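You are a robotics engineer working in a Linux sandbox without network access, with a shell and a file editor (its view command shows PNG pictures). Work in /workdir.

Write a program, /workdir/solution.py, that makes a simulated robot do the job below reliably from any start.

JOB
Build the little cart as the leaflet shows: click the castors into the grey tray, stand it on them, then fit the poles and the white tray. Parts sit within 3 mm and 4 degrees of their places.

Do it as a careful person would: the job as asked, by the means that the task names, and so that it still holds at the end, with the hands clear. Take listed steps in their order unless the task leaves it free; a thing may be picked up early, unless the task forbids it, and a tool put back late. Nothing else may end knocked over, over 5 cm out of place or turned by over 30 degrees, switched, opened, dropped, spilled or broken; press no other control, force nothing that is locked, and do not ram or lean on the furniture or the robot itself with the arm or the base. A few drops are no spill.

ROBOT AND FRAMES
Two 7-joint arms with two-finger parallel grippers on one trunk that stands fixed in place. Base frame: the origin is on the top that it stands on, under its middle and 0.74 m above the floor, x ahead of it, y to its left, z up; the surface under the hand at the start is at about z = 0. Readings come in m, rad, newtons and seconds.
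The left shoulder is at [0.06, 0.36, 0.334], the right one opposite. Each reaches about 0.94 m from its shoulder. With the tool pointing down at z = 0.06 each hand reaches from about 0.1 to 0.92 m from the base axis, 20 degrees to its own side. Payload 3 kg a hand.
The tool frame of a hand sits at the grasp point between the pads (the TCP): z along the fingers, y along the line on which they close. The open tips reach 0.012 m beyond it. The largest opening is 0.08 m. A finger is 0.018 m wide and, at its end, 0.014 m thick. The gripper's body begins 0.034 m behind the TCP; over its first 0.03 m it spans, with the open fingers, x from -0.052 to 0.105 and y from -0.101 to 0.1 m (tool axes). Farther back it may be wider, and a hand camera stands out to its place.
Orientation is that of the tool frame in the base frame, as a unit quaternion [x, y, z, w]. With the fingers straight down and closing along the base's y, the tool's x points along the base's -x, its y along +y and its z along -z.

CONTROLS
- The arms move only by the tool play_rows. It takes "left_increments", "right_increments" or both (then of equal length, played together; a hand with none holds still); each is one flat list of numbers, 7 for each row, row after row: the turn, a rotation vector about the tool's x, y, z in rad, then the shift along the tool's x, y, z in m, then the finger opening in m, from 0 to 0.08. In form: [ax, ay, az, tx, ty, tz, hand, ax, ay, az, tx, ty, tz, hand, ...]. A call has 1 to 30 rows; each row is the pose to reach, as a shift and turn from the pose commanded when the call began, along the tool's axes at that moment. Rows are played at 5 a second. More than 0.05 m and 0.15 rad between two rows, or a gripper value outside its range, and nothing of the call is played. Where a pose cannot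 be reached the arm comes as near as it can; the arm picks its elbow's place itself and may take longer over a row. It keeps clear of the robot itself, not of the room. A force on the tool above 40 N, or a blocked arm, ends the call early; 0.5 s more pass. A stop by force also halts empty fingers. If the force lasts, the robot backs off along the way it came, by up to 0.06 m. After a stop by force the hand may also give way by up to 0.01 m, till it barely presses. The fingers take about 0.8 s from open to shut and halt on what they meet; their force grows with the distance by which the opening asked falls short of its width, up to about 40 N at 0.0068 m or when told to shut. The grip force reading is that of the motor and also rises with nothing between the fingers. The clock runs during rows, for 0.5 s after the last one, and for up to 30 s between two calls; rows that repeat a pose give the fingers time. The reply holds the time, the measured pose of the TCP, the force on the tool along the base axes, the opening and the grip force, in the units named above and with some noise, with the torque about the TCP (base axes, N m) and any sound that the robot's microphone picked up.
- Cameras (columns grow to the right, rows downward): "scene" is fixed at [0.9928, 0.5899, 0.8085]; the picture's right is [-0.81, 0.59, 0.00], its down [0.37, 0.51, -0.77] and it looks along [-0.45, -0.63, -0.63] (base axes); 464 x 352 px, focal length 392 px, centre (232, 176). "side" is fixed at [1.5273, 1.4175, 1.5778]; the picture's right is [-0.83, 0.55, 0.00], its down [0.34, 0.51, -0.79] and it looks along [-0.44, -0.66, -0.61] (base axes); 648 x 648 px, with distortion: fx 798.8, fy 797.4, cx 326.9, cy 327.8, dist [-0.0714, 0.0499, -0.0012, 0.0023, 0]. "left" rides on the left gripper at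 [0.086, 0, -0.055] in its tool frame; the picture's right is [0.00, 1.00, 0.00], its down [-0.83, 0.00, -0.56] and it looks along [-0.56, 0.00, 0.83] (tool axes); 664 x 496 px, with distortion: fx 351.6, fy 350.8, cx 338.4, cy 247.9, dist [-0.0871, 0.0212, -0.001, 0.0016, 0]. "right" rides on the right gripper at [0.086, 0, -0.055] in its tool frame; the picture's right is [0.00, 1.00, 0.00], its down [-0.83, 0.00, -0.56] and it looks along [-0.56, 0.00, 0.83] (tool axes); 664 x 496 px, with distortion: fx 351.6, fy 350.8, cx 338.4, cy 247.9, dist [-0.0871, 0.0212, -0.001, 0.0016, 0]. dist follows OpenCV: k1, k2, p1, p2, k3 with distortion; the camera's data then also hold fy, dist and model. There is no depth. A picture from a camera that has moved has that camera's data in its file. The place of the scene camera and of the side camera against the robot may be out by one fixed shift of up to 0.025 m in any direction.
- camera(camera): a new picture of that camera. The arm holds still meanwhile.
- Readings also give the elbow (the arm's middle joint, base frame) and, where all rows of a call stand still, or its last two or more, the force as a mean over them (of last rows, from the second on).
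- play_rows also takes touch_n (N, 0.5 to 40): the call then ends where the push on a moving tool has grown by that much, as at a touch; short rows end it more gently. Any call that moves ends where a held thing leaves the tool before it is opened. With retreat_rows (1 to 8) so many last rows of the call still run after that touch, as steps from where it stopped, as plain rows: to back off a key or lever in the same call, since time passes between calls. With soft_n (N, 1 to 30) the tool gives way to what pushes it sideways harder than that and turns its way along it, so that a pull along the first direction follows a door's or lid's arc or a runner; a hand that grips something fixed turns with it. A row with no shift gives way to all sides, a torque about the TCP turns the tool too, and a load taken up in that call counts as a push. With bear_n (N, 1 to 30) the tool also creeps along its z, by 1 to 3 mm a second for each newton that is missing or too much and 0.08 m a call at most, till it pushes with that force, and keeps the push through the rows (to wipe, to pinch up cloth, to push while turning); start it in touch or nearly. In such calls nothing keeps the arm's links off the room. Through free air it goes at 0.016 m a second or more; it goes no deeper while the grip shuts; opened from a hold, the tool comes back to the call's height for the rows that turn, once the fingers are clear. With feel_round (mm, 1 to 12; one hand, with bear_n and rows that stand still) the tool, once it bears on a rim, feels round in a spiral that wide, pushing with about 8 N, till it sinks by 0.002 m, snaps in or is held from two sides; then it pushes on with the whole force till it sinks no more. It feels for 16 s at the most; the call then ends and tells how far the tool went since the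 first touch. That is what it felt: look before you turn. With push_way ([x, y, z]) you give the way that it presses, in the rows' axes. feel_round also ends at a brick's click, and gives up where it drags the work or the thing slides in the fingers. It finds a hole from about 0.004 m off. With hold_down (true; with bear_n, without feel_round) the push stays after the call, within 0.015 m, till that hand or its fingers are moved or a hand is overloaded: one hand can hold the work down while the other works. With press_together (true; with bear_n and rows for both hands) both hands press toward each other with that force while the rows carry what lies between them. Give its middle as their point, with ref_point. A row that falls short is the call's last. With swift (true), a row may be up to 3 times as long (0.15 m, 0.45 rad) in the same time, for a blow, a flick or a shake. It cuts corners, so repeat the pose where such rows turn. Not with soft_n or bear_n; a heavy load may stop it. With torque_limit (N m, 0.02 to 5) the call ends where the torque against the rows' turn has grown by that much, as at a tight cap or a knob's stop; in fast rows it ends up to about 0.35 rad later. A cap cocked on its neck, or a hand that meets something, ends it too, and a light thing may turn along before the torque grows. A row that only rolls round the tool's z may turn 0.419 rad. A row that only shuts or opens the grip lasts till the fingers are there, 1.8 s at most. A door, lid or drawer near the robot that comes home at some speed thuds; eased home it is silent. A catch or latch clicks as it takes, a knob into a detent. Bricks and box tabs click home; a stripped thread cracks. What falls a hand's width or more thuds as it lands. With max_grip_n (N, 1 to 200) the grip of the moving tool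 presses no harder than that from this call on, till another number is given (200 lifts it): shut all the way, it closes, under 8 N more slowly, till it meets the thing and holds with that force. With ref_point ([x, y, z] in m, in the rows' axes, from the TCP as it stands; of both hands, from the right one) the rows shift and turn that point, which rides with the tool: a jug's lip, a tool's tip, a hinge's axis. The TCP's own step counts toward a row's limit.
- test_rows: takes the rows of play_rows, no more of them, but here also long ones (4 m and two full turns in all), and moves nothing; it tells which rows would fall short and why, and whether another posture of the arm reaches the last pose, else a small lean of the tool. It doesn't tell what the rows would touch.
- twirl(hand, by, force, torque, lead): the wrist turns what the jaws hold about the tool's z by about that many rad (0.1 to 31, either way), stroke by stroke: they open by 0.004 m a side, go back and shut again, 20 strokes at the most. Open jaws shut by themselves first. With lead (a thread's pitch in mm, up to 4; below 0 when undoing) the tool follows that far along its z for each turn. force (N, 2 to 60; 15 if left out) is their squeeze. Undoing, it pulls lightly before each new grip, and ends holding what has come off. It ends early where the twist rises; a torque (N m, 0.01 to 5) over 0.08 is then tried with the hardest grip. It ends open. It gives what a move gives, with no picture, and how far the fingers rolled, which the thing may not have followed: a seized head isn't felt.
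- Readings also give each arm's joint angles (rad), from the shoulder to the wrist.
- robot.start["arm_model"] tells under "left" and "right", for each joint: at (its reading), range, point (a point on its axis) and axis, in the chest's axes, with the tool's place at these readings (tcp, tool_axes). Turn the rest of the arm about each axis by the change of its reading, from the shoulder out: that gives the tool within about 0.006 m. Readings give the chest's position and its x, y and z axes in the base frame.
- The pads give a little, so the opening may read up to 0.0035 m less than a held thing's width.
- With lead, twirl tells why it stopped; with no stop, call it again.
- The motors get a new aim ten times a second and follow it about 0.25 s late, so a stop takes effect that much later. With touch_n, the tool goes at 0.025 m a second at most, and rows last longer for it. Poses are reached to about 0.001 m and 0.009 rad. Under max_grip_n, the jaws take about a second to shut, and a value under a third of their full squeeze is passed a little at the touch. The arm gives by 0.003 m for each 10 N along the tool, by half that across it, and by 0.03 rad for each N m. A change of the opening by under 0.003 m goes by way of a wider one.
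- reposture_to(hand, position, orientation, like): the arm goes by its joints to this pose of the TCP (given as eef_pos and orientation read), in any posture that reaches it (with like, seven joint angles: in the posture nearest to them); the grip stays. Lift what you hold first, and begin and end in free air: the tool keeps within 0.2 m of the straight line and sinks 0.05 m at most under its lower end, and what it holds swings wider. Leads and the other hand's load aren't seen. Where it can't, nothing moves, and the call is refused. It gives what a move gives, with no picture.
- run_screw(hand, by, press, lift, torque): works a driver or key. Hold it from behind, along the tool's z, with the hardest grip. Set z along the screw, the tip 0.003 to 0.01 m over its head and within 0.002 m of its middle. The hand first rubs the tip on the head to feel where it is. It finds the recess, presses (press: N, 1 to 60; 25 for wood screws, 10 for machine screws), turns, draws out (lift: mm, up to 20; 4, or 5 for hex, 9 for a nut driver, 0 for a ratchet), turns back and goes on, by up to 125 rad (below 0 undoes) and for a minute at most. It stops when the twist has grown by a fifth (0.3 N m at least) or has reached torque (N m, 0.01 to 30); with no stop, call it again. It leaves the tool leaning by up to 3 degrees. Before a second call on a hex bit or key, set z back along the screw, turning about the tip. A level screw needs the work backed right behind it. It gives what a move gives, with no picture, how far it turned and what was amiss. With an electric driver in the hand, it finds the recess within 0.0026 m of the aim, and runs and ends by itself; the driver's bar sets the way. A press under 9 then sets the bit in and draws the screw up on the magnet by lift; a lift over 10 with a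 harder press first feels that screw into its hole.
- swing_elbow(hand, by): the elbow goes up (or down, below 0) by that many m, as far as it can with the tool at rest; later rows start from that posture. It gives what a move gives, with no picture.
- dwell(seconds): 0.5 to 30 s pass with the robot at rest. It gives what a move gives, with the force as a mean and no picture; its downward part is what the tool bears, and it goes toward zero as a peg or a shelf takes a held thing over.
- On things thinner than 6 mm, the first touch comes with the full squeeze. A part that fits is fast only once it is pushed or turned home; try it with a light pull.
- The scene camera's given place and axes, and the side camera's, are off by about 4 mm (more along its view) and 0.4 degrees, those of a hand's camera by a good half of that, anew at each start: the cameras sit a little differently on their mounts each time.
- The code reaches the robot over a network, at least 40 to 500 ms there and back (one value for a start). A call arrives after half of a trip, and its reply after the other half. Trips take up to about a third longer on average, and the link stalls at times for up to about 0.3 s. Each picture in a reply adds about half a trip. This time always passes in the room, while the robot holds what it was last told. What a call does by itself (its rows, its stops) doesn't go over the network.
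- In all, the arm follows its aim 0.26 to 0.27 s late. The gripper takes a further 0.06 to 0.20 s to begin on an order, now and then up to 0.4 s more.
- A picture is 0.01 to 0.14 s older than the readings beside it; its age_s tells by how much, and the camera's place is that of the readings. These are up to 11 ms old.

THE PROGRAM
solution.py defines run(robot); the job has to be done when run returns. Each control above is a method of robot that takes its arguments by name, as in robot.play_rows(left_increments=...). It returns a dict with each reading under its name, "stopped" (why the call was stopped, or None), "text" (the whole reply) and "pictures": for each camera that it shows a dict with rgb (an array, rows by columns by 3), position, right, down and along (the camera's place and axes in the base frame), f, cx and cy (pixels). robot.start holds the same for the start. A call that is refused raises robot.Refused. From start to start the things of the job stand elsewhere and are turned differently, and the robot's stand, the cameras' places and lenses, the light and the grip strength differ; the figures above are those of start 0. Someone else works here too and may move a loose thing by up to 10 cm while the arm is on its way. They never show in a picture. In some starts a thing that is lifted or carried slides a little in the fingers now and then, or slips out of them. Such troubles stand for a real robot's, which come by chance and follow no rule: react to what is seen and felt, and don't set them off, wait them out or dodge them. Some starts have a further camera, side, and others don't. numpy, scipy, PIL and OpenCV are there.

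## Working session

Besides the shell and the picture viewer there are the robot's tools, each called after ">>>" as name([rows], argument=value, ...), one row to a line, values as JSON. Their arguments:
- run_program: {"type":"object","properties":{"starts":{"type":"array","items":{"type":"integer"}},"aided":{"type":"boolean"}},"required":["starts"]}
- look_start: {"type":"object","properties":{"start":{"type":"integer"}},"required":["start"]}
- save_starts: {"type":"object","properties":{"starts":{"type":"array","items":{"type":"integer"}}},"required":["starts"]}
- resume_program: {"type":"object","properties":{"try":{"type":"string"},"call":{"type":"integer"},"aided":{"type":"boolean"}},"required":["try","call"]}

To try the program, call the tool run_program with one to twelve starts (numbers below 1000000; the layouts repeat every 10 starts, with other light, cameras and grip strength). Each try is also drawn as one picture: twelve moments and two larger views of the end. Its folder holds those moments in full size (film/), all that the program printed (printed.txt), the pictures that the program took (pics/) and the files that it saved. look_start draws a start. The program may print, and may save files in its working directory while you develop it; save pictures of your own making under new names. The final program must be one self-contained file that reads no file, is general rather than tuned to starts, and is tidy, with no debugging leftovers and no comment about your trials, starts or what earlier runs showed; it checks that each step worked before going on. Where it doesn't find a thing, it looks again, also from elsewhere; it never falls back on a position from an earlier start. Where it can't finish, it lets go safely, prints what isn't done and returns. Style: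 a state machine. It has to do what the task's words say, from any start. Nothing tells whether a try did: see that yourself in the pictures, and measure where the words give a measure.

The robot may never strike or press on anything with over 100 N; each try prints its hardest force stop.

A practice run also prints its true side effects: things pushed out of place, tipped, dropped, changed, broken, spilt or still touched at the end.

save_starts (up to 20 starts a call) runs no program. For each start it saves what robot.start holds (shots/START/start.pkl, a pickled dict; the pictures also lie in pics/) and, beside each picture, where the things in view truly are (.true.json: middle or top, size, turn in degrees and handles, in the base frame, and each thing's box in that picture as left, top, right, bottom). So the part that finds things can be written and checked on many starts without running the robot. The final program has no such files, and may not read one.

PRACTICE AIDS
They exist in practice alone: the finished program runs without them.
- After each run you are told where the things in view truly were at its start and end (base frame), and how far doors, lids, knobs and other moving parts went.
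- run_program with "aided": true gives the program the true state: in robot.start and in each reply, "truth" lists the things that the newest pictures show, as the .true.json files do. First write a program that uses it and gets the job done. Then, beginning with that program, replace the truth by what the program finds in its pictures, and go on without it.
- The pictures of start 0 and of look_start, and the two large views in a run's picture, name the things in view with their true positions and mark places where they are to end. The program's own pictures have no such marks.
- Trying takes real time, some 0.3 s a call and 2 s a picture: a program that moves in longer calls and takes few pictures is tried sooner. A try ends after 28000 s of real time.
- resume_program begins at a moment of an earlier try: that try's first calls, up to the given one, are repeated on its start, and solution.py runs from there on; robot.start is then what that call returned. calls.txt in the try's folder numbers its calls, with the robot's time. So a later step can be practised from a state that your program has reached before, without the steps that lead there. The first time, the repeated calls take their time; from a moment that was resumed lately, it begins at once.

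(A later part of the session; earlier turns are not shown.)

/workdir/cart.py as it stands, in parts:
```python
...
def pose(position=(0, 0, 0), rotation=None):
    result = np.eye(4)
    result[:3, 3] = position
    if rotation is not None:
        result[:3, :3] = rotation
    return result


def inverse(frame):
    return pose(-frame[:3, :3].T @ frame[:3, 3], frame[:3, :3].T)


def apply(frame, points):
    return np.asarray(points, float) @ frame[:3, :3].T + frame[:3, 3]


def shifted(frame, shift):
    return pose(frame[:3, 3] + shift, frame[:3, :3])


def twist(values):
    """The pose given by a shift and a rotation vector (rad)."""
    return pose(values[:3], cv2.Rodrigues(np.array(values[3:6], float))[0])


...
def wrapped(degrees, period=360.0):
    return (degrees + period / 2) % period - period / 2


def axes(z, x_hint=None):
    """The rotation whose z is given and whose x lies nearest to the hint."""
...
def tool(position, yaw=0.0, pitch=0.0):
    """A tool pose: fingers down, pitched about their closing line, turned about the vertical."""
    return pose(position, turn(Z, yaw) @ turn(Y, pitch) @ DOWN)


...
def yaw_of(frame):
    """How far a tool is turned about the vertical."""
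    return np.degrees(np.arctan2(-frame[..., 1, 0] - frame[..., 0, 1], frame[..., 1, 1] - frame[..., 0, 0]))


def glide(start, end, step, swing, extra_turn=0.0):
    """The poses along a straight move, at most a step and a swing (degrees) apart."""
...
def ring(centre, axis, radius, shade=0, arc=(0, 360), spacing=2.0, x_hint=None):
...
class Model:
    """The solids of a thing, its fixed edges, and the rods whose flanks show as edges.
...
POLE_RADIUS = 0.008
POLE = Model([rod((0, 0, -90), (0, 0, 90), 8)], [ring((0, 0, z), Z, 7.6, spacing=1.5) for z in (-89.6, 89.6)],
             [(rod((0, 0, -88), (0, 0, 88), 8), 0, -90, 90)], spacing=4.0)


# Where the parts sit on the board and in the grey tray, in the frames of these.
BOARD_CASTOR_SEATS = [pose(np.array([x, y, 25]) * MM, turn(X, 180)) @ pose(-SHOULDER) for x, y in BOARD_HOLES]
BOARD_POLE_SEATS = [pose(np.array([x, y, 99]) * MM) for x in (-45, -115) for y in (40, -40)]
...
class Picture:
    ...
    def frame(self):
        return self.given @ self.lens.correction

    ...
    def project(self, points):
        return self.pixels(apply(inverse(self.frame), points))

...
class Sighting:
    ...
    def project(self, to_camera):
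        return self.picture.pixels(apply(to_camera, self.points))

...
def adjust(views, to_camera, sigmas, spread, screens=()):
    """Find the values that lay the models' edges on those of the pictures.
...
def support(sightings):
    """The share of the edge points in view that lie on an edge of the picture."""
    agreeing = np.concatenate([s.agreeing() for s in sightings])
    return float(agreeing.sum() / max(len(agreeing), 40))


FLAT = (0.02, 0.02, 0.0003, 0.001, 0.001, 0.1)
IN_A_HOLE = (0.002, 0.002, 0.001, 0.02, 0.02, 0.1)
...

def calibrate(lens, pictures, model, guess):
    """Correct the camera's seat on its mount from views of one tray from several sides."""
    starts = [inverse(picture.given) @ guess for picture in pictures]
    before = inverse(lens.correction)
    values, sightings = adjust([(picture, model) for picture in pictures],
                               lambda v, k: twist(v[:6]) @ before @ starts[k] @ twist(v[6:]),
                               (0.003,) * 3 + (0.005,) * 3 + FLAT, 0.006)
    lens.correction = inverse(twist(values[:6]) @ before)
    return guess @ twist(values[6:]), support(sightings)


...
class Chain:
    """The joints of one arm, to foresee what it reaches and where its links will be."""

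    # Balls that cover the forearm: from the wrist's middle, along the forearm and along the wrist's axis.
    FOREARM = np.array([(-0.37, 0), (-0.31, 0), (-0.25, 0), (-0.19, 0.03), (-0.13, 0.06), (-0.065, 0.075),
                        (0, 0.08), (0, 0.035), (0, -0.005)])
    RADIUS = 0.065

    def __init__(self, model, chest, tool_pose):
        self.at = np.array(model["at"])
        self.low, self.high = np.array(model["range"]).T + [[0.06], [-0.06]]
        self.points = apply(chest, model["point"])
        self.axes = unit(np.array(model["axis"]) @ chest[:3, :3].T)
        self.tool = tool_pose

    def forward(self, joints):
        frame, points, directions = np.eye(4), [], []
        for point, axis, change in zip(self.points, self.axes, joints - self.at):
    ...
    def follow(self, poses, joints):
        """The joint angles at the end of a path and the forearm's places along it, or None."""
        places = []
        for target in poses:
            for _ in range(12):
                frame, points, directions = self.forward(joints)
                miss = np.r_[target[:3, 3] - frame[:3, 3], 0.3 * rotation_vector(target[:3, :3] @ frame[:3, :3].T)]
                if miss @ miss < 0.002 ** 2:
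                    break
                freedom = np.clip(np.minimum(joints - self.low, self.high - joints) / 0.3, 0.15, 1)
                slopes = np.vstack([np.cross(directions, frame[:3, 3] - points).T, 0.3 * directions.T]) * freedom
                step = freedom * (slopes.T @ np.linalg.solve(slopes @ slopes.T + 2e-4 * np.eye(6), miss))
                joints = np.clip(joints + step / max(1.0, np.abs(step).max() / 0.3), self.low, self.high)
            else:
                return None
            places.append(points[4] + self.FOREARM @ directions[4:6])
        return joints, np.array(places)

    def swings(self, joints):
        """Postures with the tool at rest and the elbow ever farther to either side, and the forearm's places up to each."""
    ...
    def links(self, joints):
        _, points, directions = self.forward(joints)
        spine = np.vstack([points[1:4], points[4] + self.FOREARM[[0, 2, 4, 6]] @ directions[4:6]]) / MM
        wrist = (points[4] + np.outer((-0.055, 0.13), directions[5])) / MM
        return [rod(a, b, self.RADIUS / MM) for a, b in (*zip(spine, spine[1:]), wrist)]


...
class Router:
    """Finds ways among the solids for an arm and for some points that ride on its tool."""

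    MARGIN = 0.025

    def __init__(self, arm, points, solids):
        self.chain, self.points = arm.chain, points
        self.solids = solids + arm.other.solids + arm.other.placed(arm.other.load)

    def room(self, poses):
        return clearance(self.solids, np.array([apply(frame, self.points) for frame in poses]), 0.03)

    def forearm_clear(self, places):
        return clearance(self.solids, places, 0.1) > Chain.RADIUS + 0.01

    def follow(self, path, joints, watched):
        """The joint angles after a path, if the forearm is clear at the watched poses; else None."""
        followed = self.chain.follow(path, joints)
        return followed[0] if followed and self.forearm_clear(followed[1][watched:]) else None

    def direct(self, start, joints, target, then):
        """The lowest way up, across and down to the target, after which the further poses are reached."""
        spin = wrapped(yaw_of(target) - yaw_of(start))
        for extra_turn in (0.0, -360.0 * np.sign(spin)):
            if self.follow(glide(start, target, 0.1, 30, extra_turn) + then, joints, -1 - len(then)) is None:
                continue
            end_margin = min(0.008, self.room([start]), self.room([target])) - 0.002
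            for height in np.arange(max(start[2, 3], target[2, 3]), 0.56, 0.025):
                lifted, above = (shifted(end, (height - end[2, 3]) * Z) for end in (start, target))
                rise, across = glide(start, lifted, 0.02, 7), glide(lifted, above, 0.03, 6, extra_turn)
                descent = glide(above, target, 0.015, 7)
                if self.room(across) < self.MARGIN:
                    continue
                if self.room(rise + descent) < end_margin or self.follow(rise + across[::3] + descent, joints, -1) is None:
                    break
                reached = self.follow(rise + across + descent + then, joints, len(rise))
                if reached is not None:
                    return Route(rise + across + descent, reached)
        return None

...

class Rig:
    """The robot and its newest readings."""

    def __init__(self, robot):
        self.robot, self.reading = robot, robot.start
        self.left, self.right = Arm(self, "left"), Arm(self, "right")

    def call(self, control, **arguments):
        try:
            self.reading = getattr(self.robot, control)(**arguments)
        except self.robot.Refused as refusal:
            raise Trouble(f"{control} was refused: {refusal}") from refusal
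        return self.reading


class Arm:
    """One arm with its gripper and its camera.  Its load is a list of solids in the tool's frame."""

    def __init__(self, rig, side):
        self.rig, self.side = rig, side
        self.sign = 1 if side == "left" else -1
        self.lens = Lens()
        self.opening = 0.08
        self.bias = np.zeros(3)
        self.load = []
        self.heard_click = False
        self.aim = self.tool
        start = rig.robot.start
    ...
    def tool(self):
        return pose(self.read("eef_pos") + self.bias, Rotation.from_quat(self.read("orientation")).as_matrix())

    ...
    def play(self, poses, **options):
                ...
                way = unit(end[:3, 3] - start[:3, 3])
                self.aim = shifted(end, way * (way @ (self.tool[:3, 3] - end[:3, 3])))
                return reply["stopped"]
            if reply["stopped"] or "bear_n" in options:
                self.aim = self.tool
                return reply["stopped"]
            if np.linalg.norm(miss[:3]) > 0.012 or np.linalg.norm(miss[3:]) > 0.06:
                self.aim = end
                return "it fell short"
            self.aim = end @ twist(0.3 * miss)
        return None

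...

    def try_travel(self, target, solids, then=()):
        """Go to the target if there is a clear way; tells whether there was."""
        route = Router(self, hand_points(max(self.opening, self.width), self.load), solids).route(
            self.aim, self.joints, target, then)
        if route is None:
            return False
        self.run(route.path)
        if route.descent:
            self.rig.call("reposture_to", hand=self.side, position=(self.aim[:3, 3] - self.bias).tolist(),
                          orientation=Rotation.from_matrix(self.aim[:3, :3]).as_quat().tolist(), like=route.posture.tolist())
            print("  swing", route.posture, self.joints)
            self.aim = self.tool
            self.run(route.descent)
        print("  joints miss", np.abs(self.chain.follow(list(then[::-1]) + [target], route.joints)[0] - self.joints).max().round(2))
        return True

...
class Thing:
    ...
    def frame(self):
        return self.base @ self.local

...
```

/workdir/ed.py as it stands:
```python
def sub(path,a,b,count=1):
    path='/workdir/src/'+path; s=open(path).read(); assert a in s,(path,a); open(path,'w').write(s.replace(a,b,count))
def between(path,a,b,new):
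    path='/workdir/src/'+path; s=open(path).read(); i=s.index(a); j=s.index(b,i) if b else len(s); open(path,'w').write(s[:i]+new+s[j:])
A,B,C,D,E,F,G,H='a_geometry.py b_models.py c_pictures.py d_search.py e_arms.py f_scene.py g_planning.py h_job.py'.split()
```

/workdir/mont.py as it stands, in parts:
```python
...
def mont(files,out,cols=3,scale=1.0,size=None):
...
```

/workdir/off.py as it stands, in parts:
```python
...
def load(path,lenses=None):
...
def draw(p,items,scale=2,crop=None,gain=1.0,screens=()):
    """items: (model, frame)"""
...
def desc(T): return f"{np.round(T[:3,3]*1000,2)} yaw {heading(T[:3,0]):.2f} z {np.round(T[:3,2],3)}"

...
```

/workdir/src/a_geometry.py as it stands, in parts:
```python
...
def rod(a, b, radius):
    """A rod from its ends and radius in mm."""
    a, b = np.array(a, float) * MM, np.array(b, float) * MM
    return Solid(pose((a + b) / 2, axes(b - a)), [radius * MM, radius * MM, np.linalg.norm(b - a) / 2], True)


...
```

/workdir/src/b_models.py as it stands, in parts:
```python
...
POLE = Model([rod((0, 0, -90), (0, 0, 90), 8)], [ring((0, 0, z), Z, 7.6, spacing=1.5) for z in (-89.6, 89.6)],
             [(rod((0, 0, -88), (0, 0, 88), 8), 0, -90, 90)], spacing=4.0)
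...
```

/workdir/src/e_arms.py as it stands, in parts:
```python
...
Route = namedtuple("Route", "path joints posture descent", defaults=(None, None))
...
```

View /workdir/v/a.png

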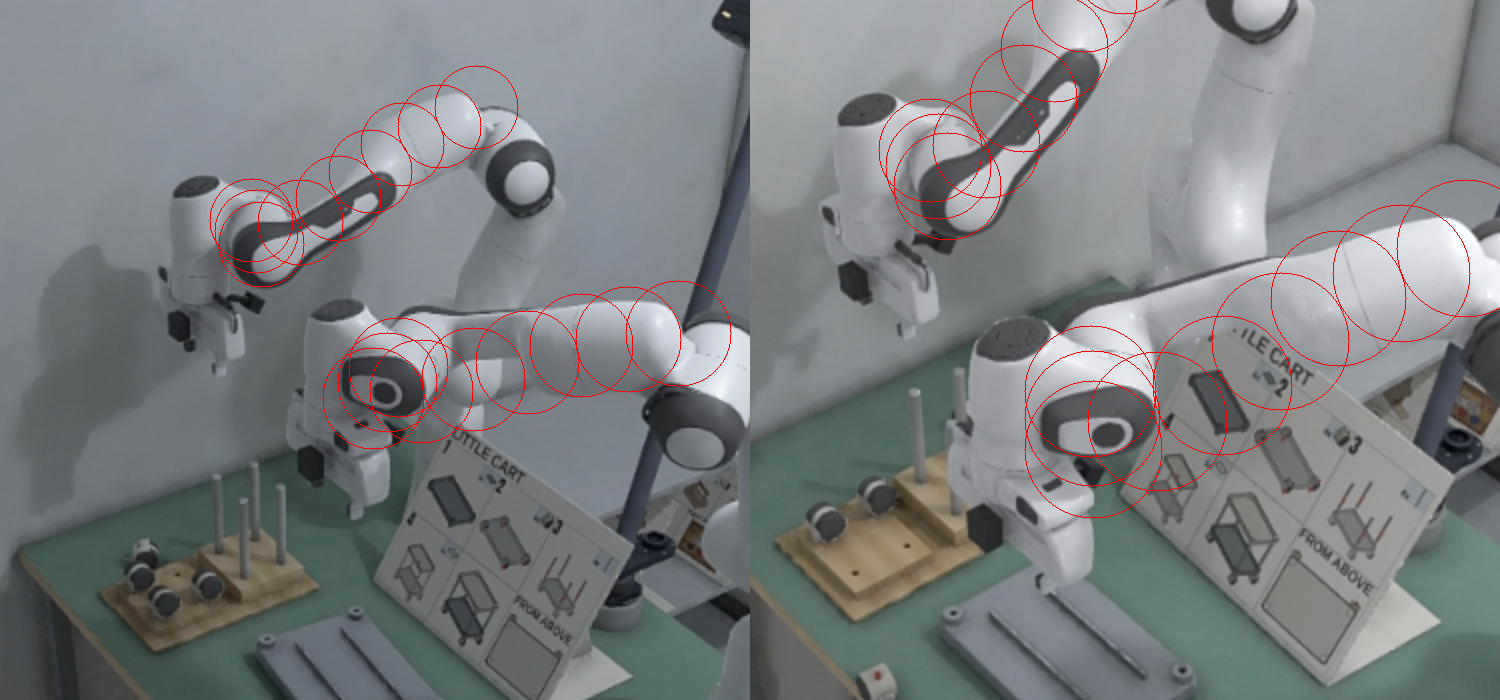

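```bash
cd /workdir && cat > e1.py <<'EOF'
from ed import *
# forearm mirror
sub(E,'''    # Balls that cover the forearm: from the wrist's middle, along the forearm and along the wrist's axis.
''','''    # Balls that cover the right forearm: from the wrist's middle, along the forearm and along the wrist's axis.
''')
sub(E,'''        self.tool = tool_pose

    def forward''','''        self.tool = tool_pose
        self.mirror = np.sign(self.axes[4] @ (self.points[4] - self.points[3]))

    def forward''')
sub(E,'places.append(points[4] + self.FOREARM @ directions[4:6])','places.append(points[4] + self.mirror * self.FOREARM @ directions[4:6])')
sub(E,'''points[4] + self.FOREARM[[0, 2, 4, 6]] @ directions[4:6]])''','''points[4] + self.mirror * self.FOREARM[[0, 2, 4, 6]] @ directions[4:6]])''')
sub(E,'''np.outer((-0.055, 0.13), directions[5])''','''np.outer((-0.055, 0.13), self.mirror * directions[5])''')
# router
between(E,'    def direct(self','class Rig:','''    def clear(self, path, end):
        """Whether a path to or from a tight place comes no nearer to anything than that end of it must."""
        return self.room(path) > min(0.008, self.room([end])) - 0.002

    def direct(self, start, joints, target, then):
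        """The lowest way up, across and down to the target, after which the further poses are reached."""
        spin = wrapped(yaw_of(target) - yaw_of(start))
        for extra_turn in (0.0, -360.0 * np.sign(spin)):
            if self.follow(glide(start, target, 0.1, 30, extra_turn) + then, joints, -1 - len(then)) is None:
                continue
            for height in np.arange(max(start[2, 3], target[2, 3]), 0.56, 0.025):
                lifted, above = (shifted(end, (height - end[2, 3]) * Z) for end in (start, target))
                rise, across = glide(start, lifted, 0.02, 7), glide(lifted, above, 0.03, 6, extra_turn)
                descent = glide(above, target, self.DESCENT_STEP, 7)
                if self.room(across) < self.MARGIN:
                    continue
                if not (self.clear(rise, start) and self.clear(descent, target)):
                    return None
                if self.follow(rise + across[::3] + descent[::-3][::-1], joints, -1) is None:
                    break
                reached = self.follow(rise + across + descent + then, joints, len(rise))
                if reached is not None:
                    return Route(rise + across + descent, reached)
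        return None

    def route(self, start, joints, target, then=(), least_room=0.001):
        """A direct way, or else one that comes down from above with the elbow swung aside; or None."""
        if self.room([target]) < least_room:
            return None
        direct = self.direct(start, joints, target, list(then))
        if direct or target[2, 3] > 0.25:
            return direct
        above = shifted(target, max(0.1, 0.25 - target[2, 3]) * Z)
        descent = glide(above, target, self.DESCENT_STEP, 7)
        first = self.clear(descent, target) and self.direct(start, joints, above, [])
        for posture, places in self.chain.swings(first.joints) if first else ():
            reached = self.follow(descent + list(then), posture, 0) if self.forearm_clear(places) else None
            if reached is not None:
                return Route(first.path, reached, posture, descent)
        return None


''')
sub(E,'    MARGIN = 0.025\n','    MARGIN = 0.025\n    DESCENT_STEP = 0.011\n')
sub(E,'def try_travel(self, target, solids, then=()):','def try_travel(self, target, solids, then=(), least_room=0.001):')
sub(E,'self.aim, self.joints, target, then)','self.aim, self.joints, target, then, least_room)')
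sub(E,'''        print("  joints miss", np.abs(self.chain.follow(list(then[::-1]) + [target], route.joints)[0] - self.joints).max().round(2))
''','')
sub(E,'''            print("  swing", route.posture, self.joints)
''','')
sub(E,'''                return "it fell short"''','''                return self.FELL_SHORT''')
sub(E,'''Its load is a list of solids in the tool's frame."""
''','''Its load is a list of solids in the tool's frame."""

    FELL_SHORT = "it fell short"
''')
# pole model
between(B,'POLE = Model(','# Where the parts sit','''POLE = Model([rod((0, 0, -90), (0, 0, 90), 8)],
             [ring((0, 0, z * end), Z, radius, spacing=1.0) for z, radius in ((87.5, 8), (90, 6.3)) for end in (-1, 1)],
             [(rod((0, 0, -87), (0, 0, 87), 8), 0, -90, 90)], 4.0,
             [rod((0, 0, -87.5), (0, 0, 87.5), 8), rod((0, 0, -90), (0, 0, 90), 6.3)])

''')
# fit with pivot
between(C,'FLAT = (','def calibrate','''# How far a thing may lie from where it is expected: along three axes, then about them (rad).
FLAT = (0.02, 0.02, 0.0003, 0.001, 0.001, 0.1)
IN_A_HOLE = (0.002, 0.002, 0.001, 0.05, 0.05, 0.1)
NEAR = (0.003, 0.003, 0.003, 0.05, 0.05, 0.05)
IN_HAND = (0.004, 0.001, 0.004, 0.04, 0.08, 0.05)
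FREE = (0.02, 0.02, 0.02, 0.2, 0.2, 0.2)


def fit(model, guess, pictures, sigmas=FREE, spread=0.005, screens=(), pivot=None):
    """The pose near the guess at which the model matches the pictures, and its support.

    The sigmas count in the frame of the pivot, which is the guess itself unless given.
    """
    pivot = guess if pivot is None else pivot
    starts, local = [inverse(picture.frame) @ pivot for picture in pictures], inverse(pivot) @ guess
    values, sightings = adjust([(picture, model) for picture in pictures], lambda v, k: starts[k] @ twist(v) @ local,
                               sigmas, spread, screens)
    return pivot @ twist(values) @ local, support(sightings)


''')
EOF
python e1.py && cat > t12.py <<'EOF'
from t7 import *
pics,l=load('014_start2',pickle.load(open('v/cal.pkl','rb'))[2][0])
ims=[]
for k in (4,5,9,10):
    p=pics[k]; p.load=()
    for s in (0,0.007,0.014,-0.007):
        g=p.tool@pose([0,0,0.075+s]); T,sh=fit(POLE,g,[p],IN_HAND,0.004,pivot=p.tool); print(k,s,round(sh,2),desc(inverse(p.tool)@T))
        if s==0: T0=T
    a=draw(p,[(POLE,T0)],5,(*p.project(apply(T0,[0,0,0.085])),30)); b=draw(p,[(POLE,T0)],3,(*p.project(apply(T0,[0,0,-0.085])),50))
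    ims+= [a,b]
mont(ims,'v/a.png',4)
EOF
python t12.py
```

```text
4 0 0.73 [-1.8   0.72 74.03] yaw 0.00 z [0.023 0.005 1.   ]
4 0.007 0.39 [ 1.85  0.96 81.79] yaw -0.01 z [0.015 0.009 1.   ]
4 0.014 0.54 [ 0.15  0.78 89.02] yaw 0.00 z [ 0.012 -0.001  1.   ]
4 -0.007 0.49 [ 0.6   0.69 68.57] yaw 0.00 z [0.019 0.011 1.   ]
5 0 0.81 [-2.47  0.14 74.18] yaw 0.00 z [0.019 0.001 1.   ]
5 0.007 0.59 [-2.43  0.08 81.86] yaw 0.00 z [-0.013  0.003  1.   ]
5 0.014 0.68 [-3.83  0.36 90.58] yaw -0.00 z [-0.032  0.007  0.999]
5 -0.007 0.38 [ 1.57 -0.35 68.86] yaw -0.00 z [ 0.02  -0.007  1.   ]
9 0 0.8 [-2.34  0.53 74.43] yaw 0.00 z [0.016 0.004 1.   ]
9 0.007 0.51 [ 1.47  0.73 81.95] yaw -0.00 z [0.017 0.004 1.   ]
9 0.014 0.69 [-0.39  0.51 88.34] yaw 0.00 z [0.014 0.003 1.   ]
9 -0.007 0.47 [ 2.22  1.38 67.65] yaw 0.00 z [-0.009 -0.006  1.   ]
10 0 0.76 [-2.61  0.34 74.54] yaw 0.00 z [0.018 0.002 1.   ]
10 0.007 0.71 [-2.64  0.31 83.26] yaw -0.00 z [-0.018  0.004  1.   ]
10 0.014 0.39 [ 2.97 -0.42 89.14] yaw -0.00 z [ 0.03  -0.003  1.   ]
10 -0.007 0.59 [-0.36  0.1  69.63] yaw 0.00 z [0.011 0.002 1.   ]
```

View /workdir/v/a.png

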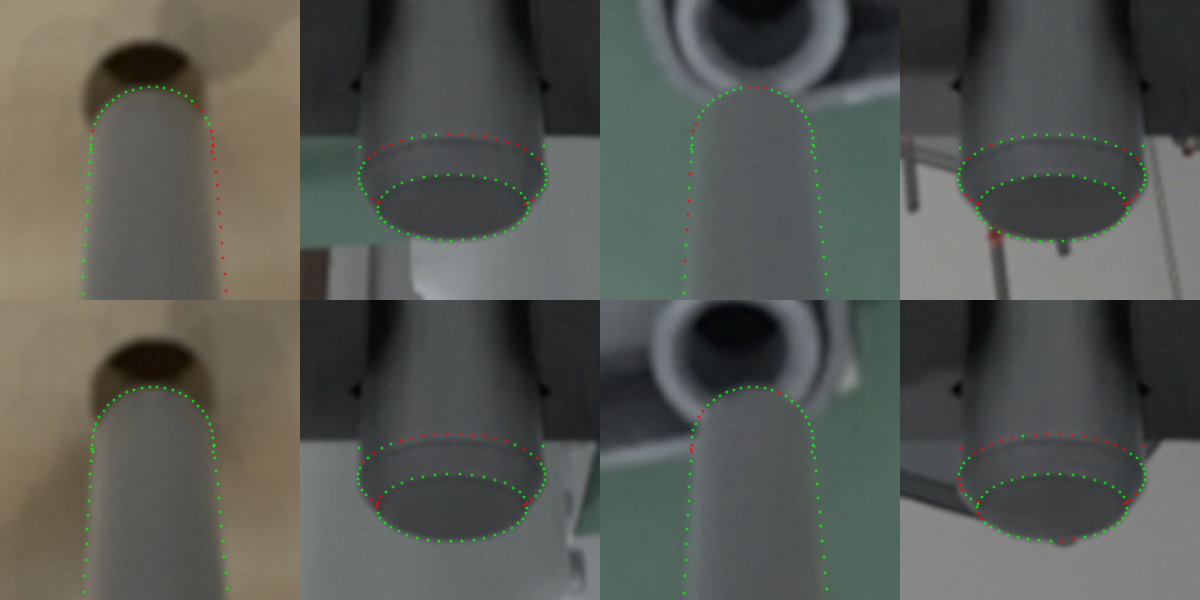

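```bash
cd /workdir && python - <<'EOF'
import json,glob
t=json.load(open(glob.glob('shots/2/pics/*side.true.json')[0] if glob.glob('shots/2/pics/*side.true.json') else glob.glob('shots/2/pics/*scene.true.json')[0]))
for a in (t if isinstance(t,list) else t['things']): print(a)
EOF
tail -30 runs/020_start4/printed.txt | cut -c1-250
```

```text
{'name': 'grey cart tray', 'centre': [0.483, -0.058, 0.021], 'size': [0.28, 0.19, 0.042], 'yaw': 84.0, 'tilt': 0, 'foot_top_z': [0.0, 0.042], 'box': [211, 326, 379, 455]}
{'name': 'cart pole', 'centre': [0.465, -0.443, 0.099], 'size': [0.016, 0.016, 0.18], 'yaw': 0.0, 'tilt': 0, 'foot_top_z': [0.009, 0.189], 'box': [497, 395, 530, 439]}
{'name': 'cart pole', 'centre': [0.465, -0.363, 0.099], 'size': [0.016, 0.016, 0.18], 'yaw': 0.0, 'tilt': 0, 'foot_top_z': [0.009, 0.189], 'box': [453, 385, 482, 430]}
{'name': 'cart pole', 'centre': [0.395, -0.443, 0.099], 'size': [0.016, 0.016, 0.18], 'yaw': 0.0, 'tilt': 0, 'foot_top_z': [0.009, 0.189], 'box': [494, 437, 532, 477]}
{'name': 'cart pole', 'centre': [0.395, -0.363, 0.099], 'size': [0.016, 0.016, 0.18], 'yaw': 0.0, 'tilt': 0, 'foot_top_z': [0.009, 0.189], 'box': [448, 426, 478, 467]}
{'name': 'white cart tray', 'centre': [0.567, 0.244, 0.021], 'size': [0.28, 0.19, 0.041], 'yaw': 4.0, 'tilt': 0, 'foot_top_z': [0.0, 0.041], 'box': [98, 260, 226, 389]}
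{'name': 'castor', 'centre': [0.615, -0.443, 0.043], 'size': [0.036, 0.041, 0.059], 'yaw': 90.0, 'tilt': 0, 'foot_top_z': [0.013, 0.072], 'box': [496, 347, 520, 376]}
{'name': 'castor', 'centre': [0.615, -0.363, 0.043], 'size': [0.036, 0.041, 0.059], 'yaw': 90.0, 'tilt': 0, 'foot_top_z': [0.013, 0.072], 'box': [455, 339, 478, 368]}
{'name': 'castor', 'centre': [0.535, -0.443, 0.043], 'size': [0.036, 0.041, 0.059], 'yaw': 90.0, 'tilt': 0, 'foot_top_z': [0.013, 0.072], 'box': [493, 383, 519, 414]}
{'name': 'castor', 'centre': [0.535, -0.363, 0.043], 'size': [0.036, 0.041, 0.059], 'yaw': 90.0, 'tilt': 0, 'foot_top_z': [0.013, 0.072], 'box': [450, 375, 474, 405]}
{'name': 'cart parts board', 'centre': [0.51, -0.403, 0.02], 'size': [0.19, 0.31, 0.039], 'yaw': 90.0, 'tilt': 0, 'foot_top_z': [0.0, 0.039], 'box': [416, 336, 529, 508]}
  joints miss 0.02
  joints miss 0.02
  joints miss 0.01
    fit board pic35 [0.92] moved 0.2 0.0 -> [ 509.74 -402.75    0.42] yaw 0.03 z [0. 0. 1.]
    fit white tray pic35 [0.27, 0.27] moved 0.0 0.0 -> [ 795.13 -223.18   41.  ] yaw 91.11 z [-0. -0.  1.]
survey: the white tray is not found
== recover call 155 t 354 real 506 cpu 50
== survey call 155 t 354 real 506 cpu 50
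  joints miss 0.01
  joints miss 0.01
    fit board pic37 [0.9] moved 0.2 0.0 -> [ 509.84 -402.96    0.36] yaw 0.08 z [-0.      0.0001  1.    ]
    fit white tray pic37 [0.29, 0.27] moved 0.0 0.0 -> [795.13  73.76  41.  ] yaw 89.02 z [ 0. -0.  1.]
survey: the white tray is not found
== recover call 159 t 366 real 532 cpu 57
== survey call 159 t 366 real 532 cpu 57
  joints miss 0.01
  joints miss 0.01
    fit board pic39 [0.9] moved 0.2 0.0 -> [ 509.58 -402.55    0.44] yaw -0.08 z [-0. -0.  1.]
    fit white tray pic39 [0.29, 0.29] moved 0.0 0.0 -> [793.59  67.16  41.  ] yaw 90.03 z [ 0. -0.  1.]
survey: the white tray is not found
== recover call 163 t 379 real 560 cpu 64
== survey call 163 t 379 real 560 cpu 64
  joints miss 0.01
  joints miss 0.01
    fit board pic41 [0.93] moved 0.2 0.0 -> [ 510.02 -402.89    0.43] yaw -0.02 z [-0. -0.  1.]
    fit white tray pic41 [0.27, 0.29] moved 0.0 0.0 -> [795.09  69.78  41.  ] yaw 89.00 z [-0. -0.  1.]
survey: the white tray is not found
== give_up call 167 t 393 real 585 cpu 69
gave up
END t 392.9
```

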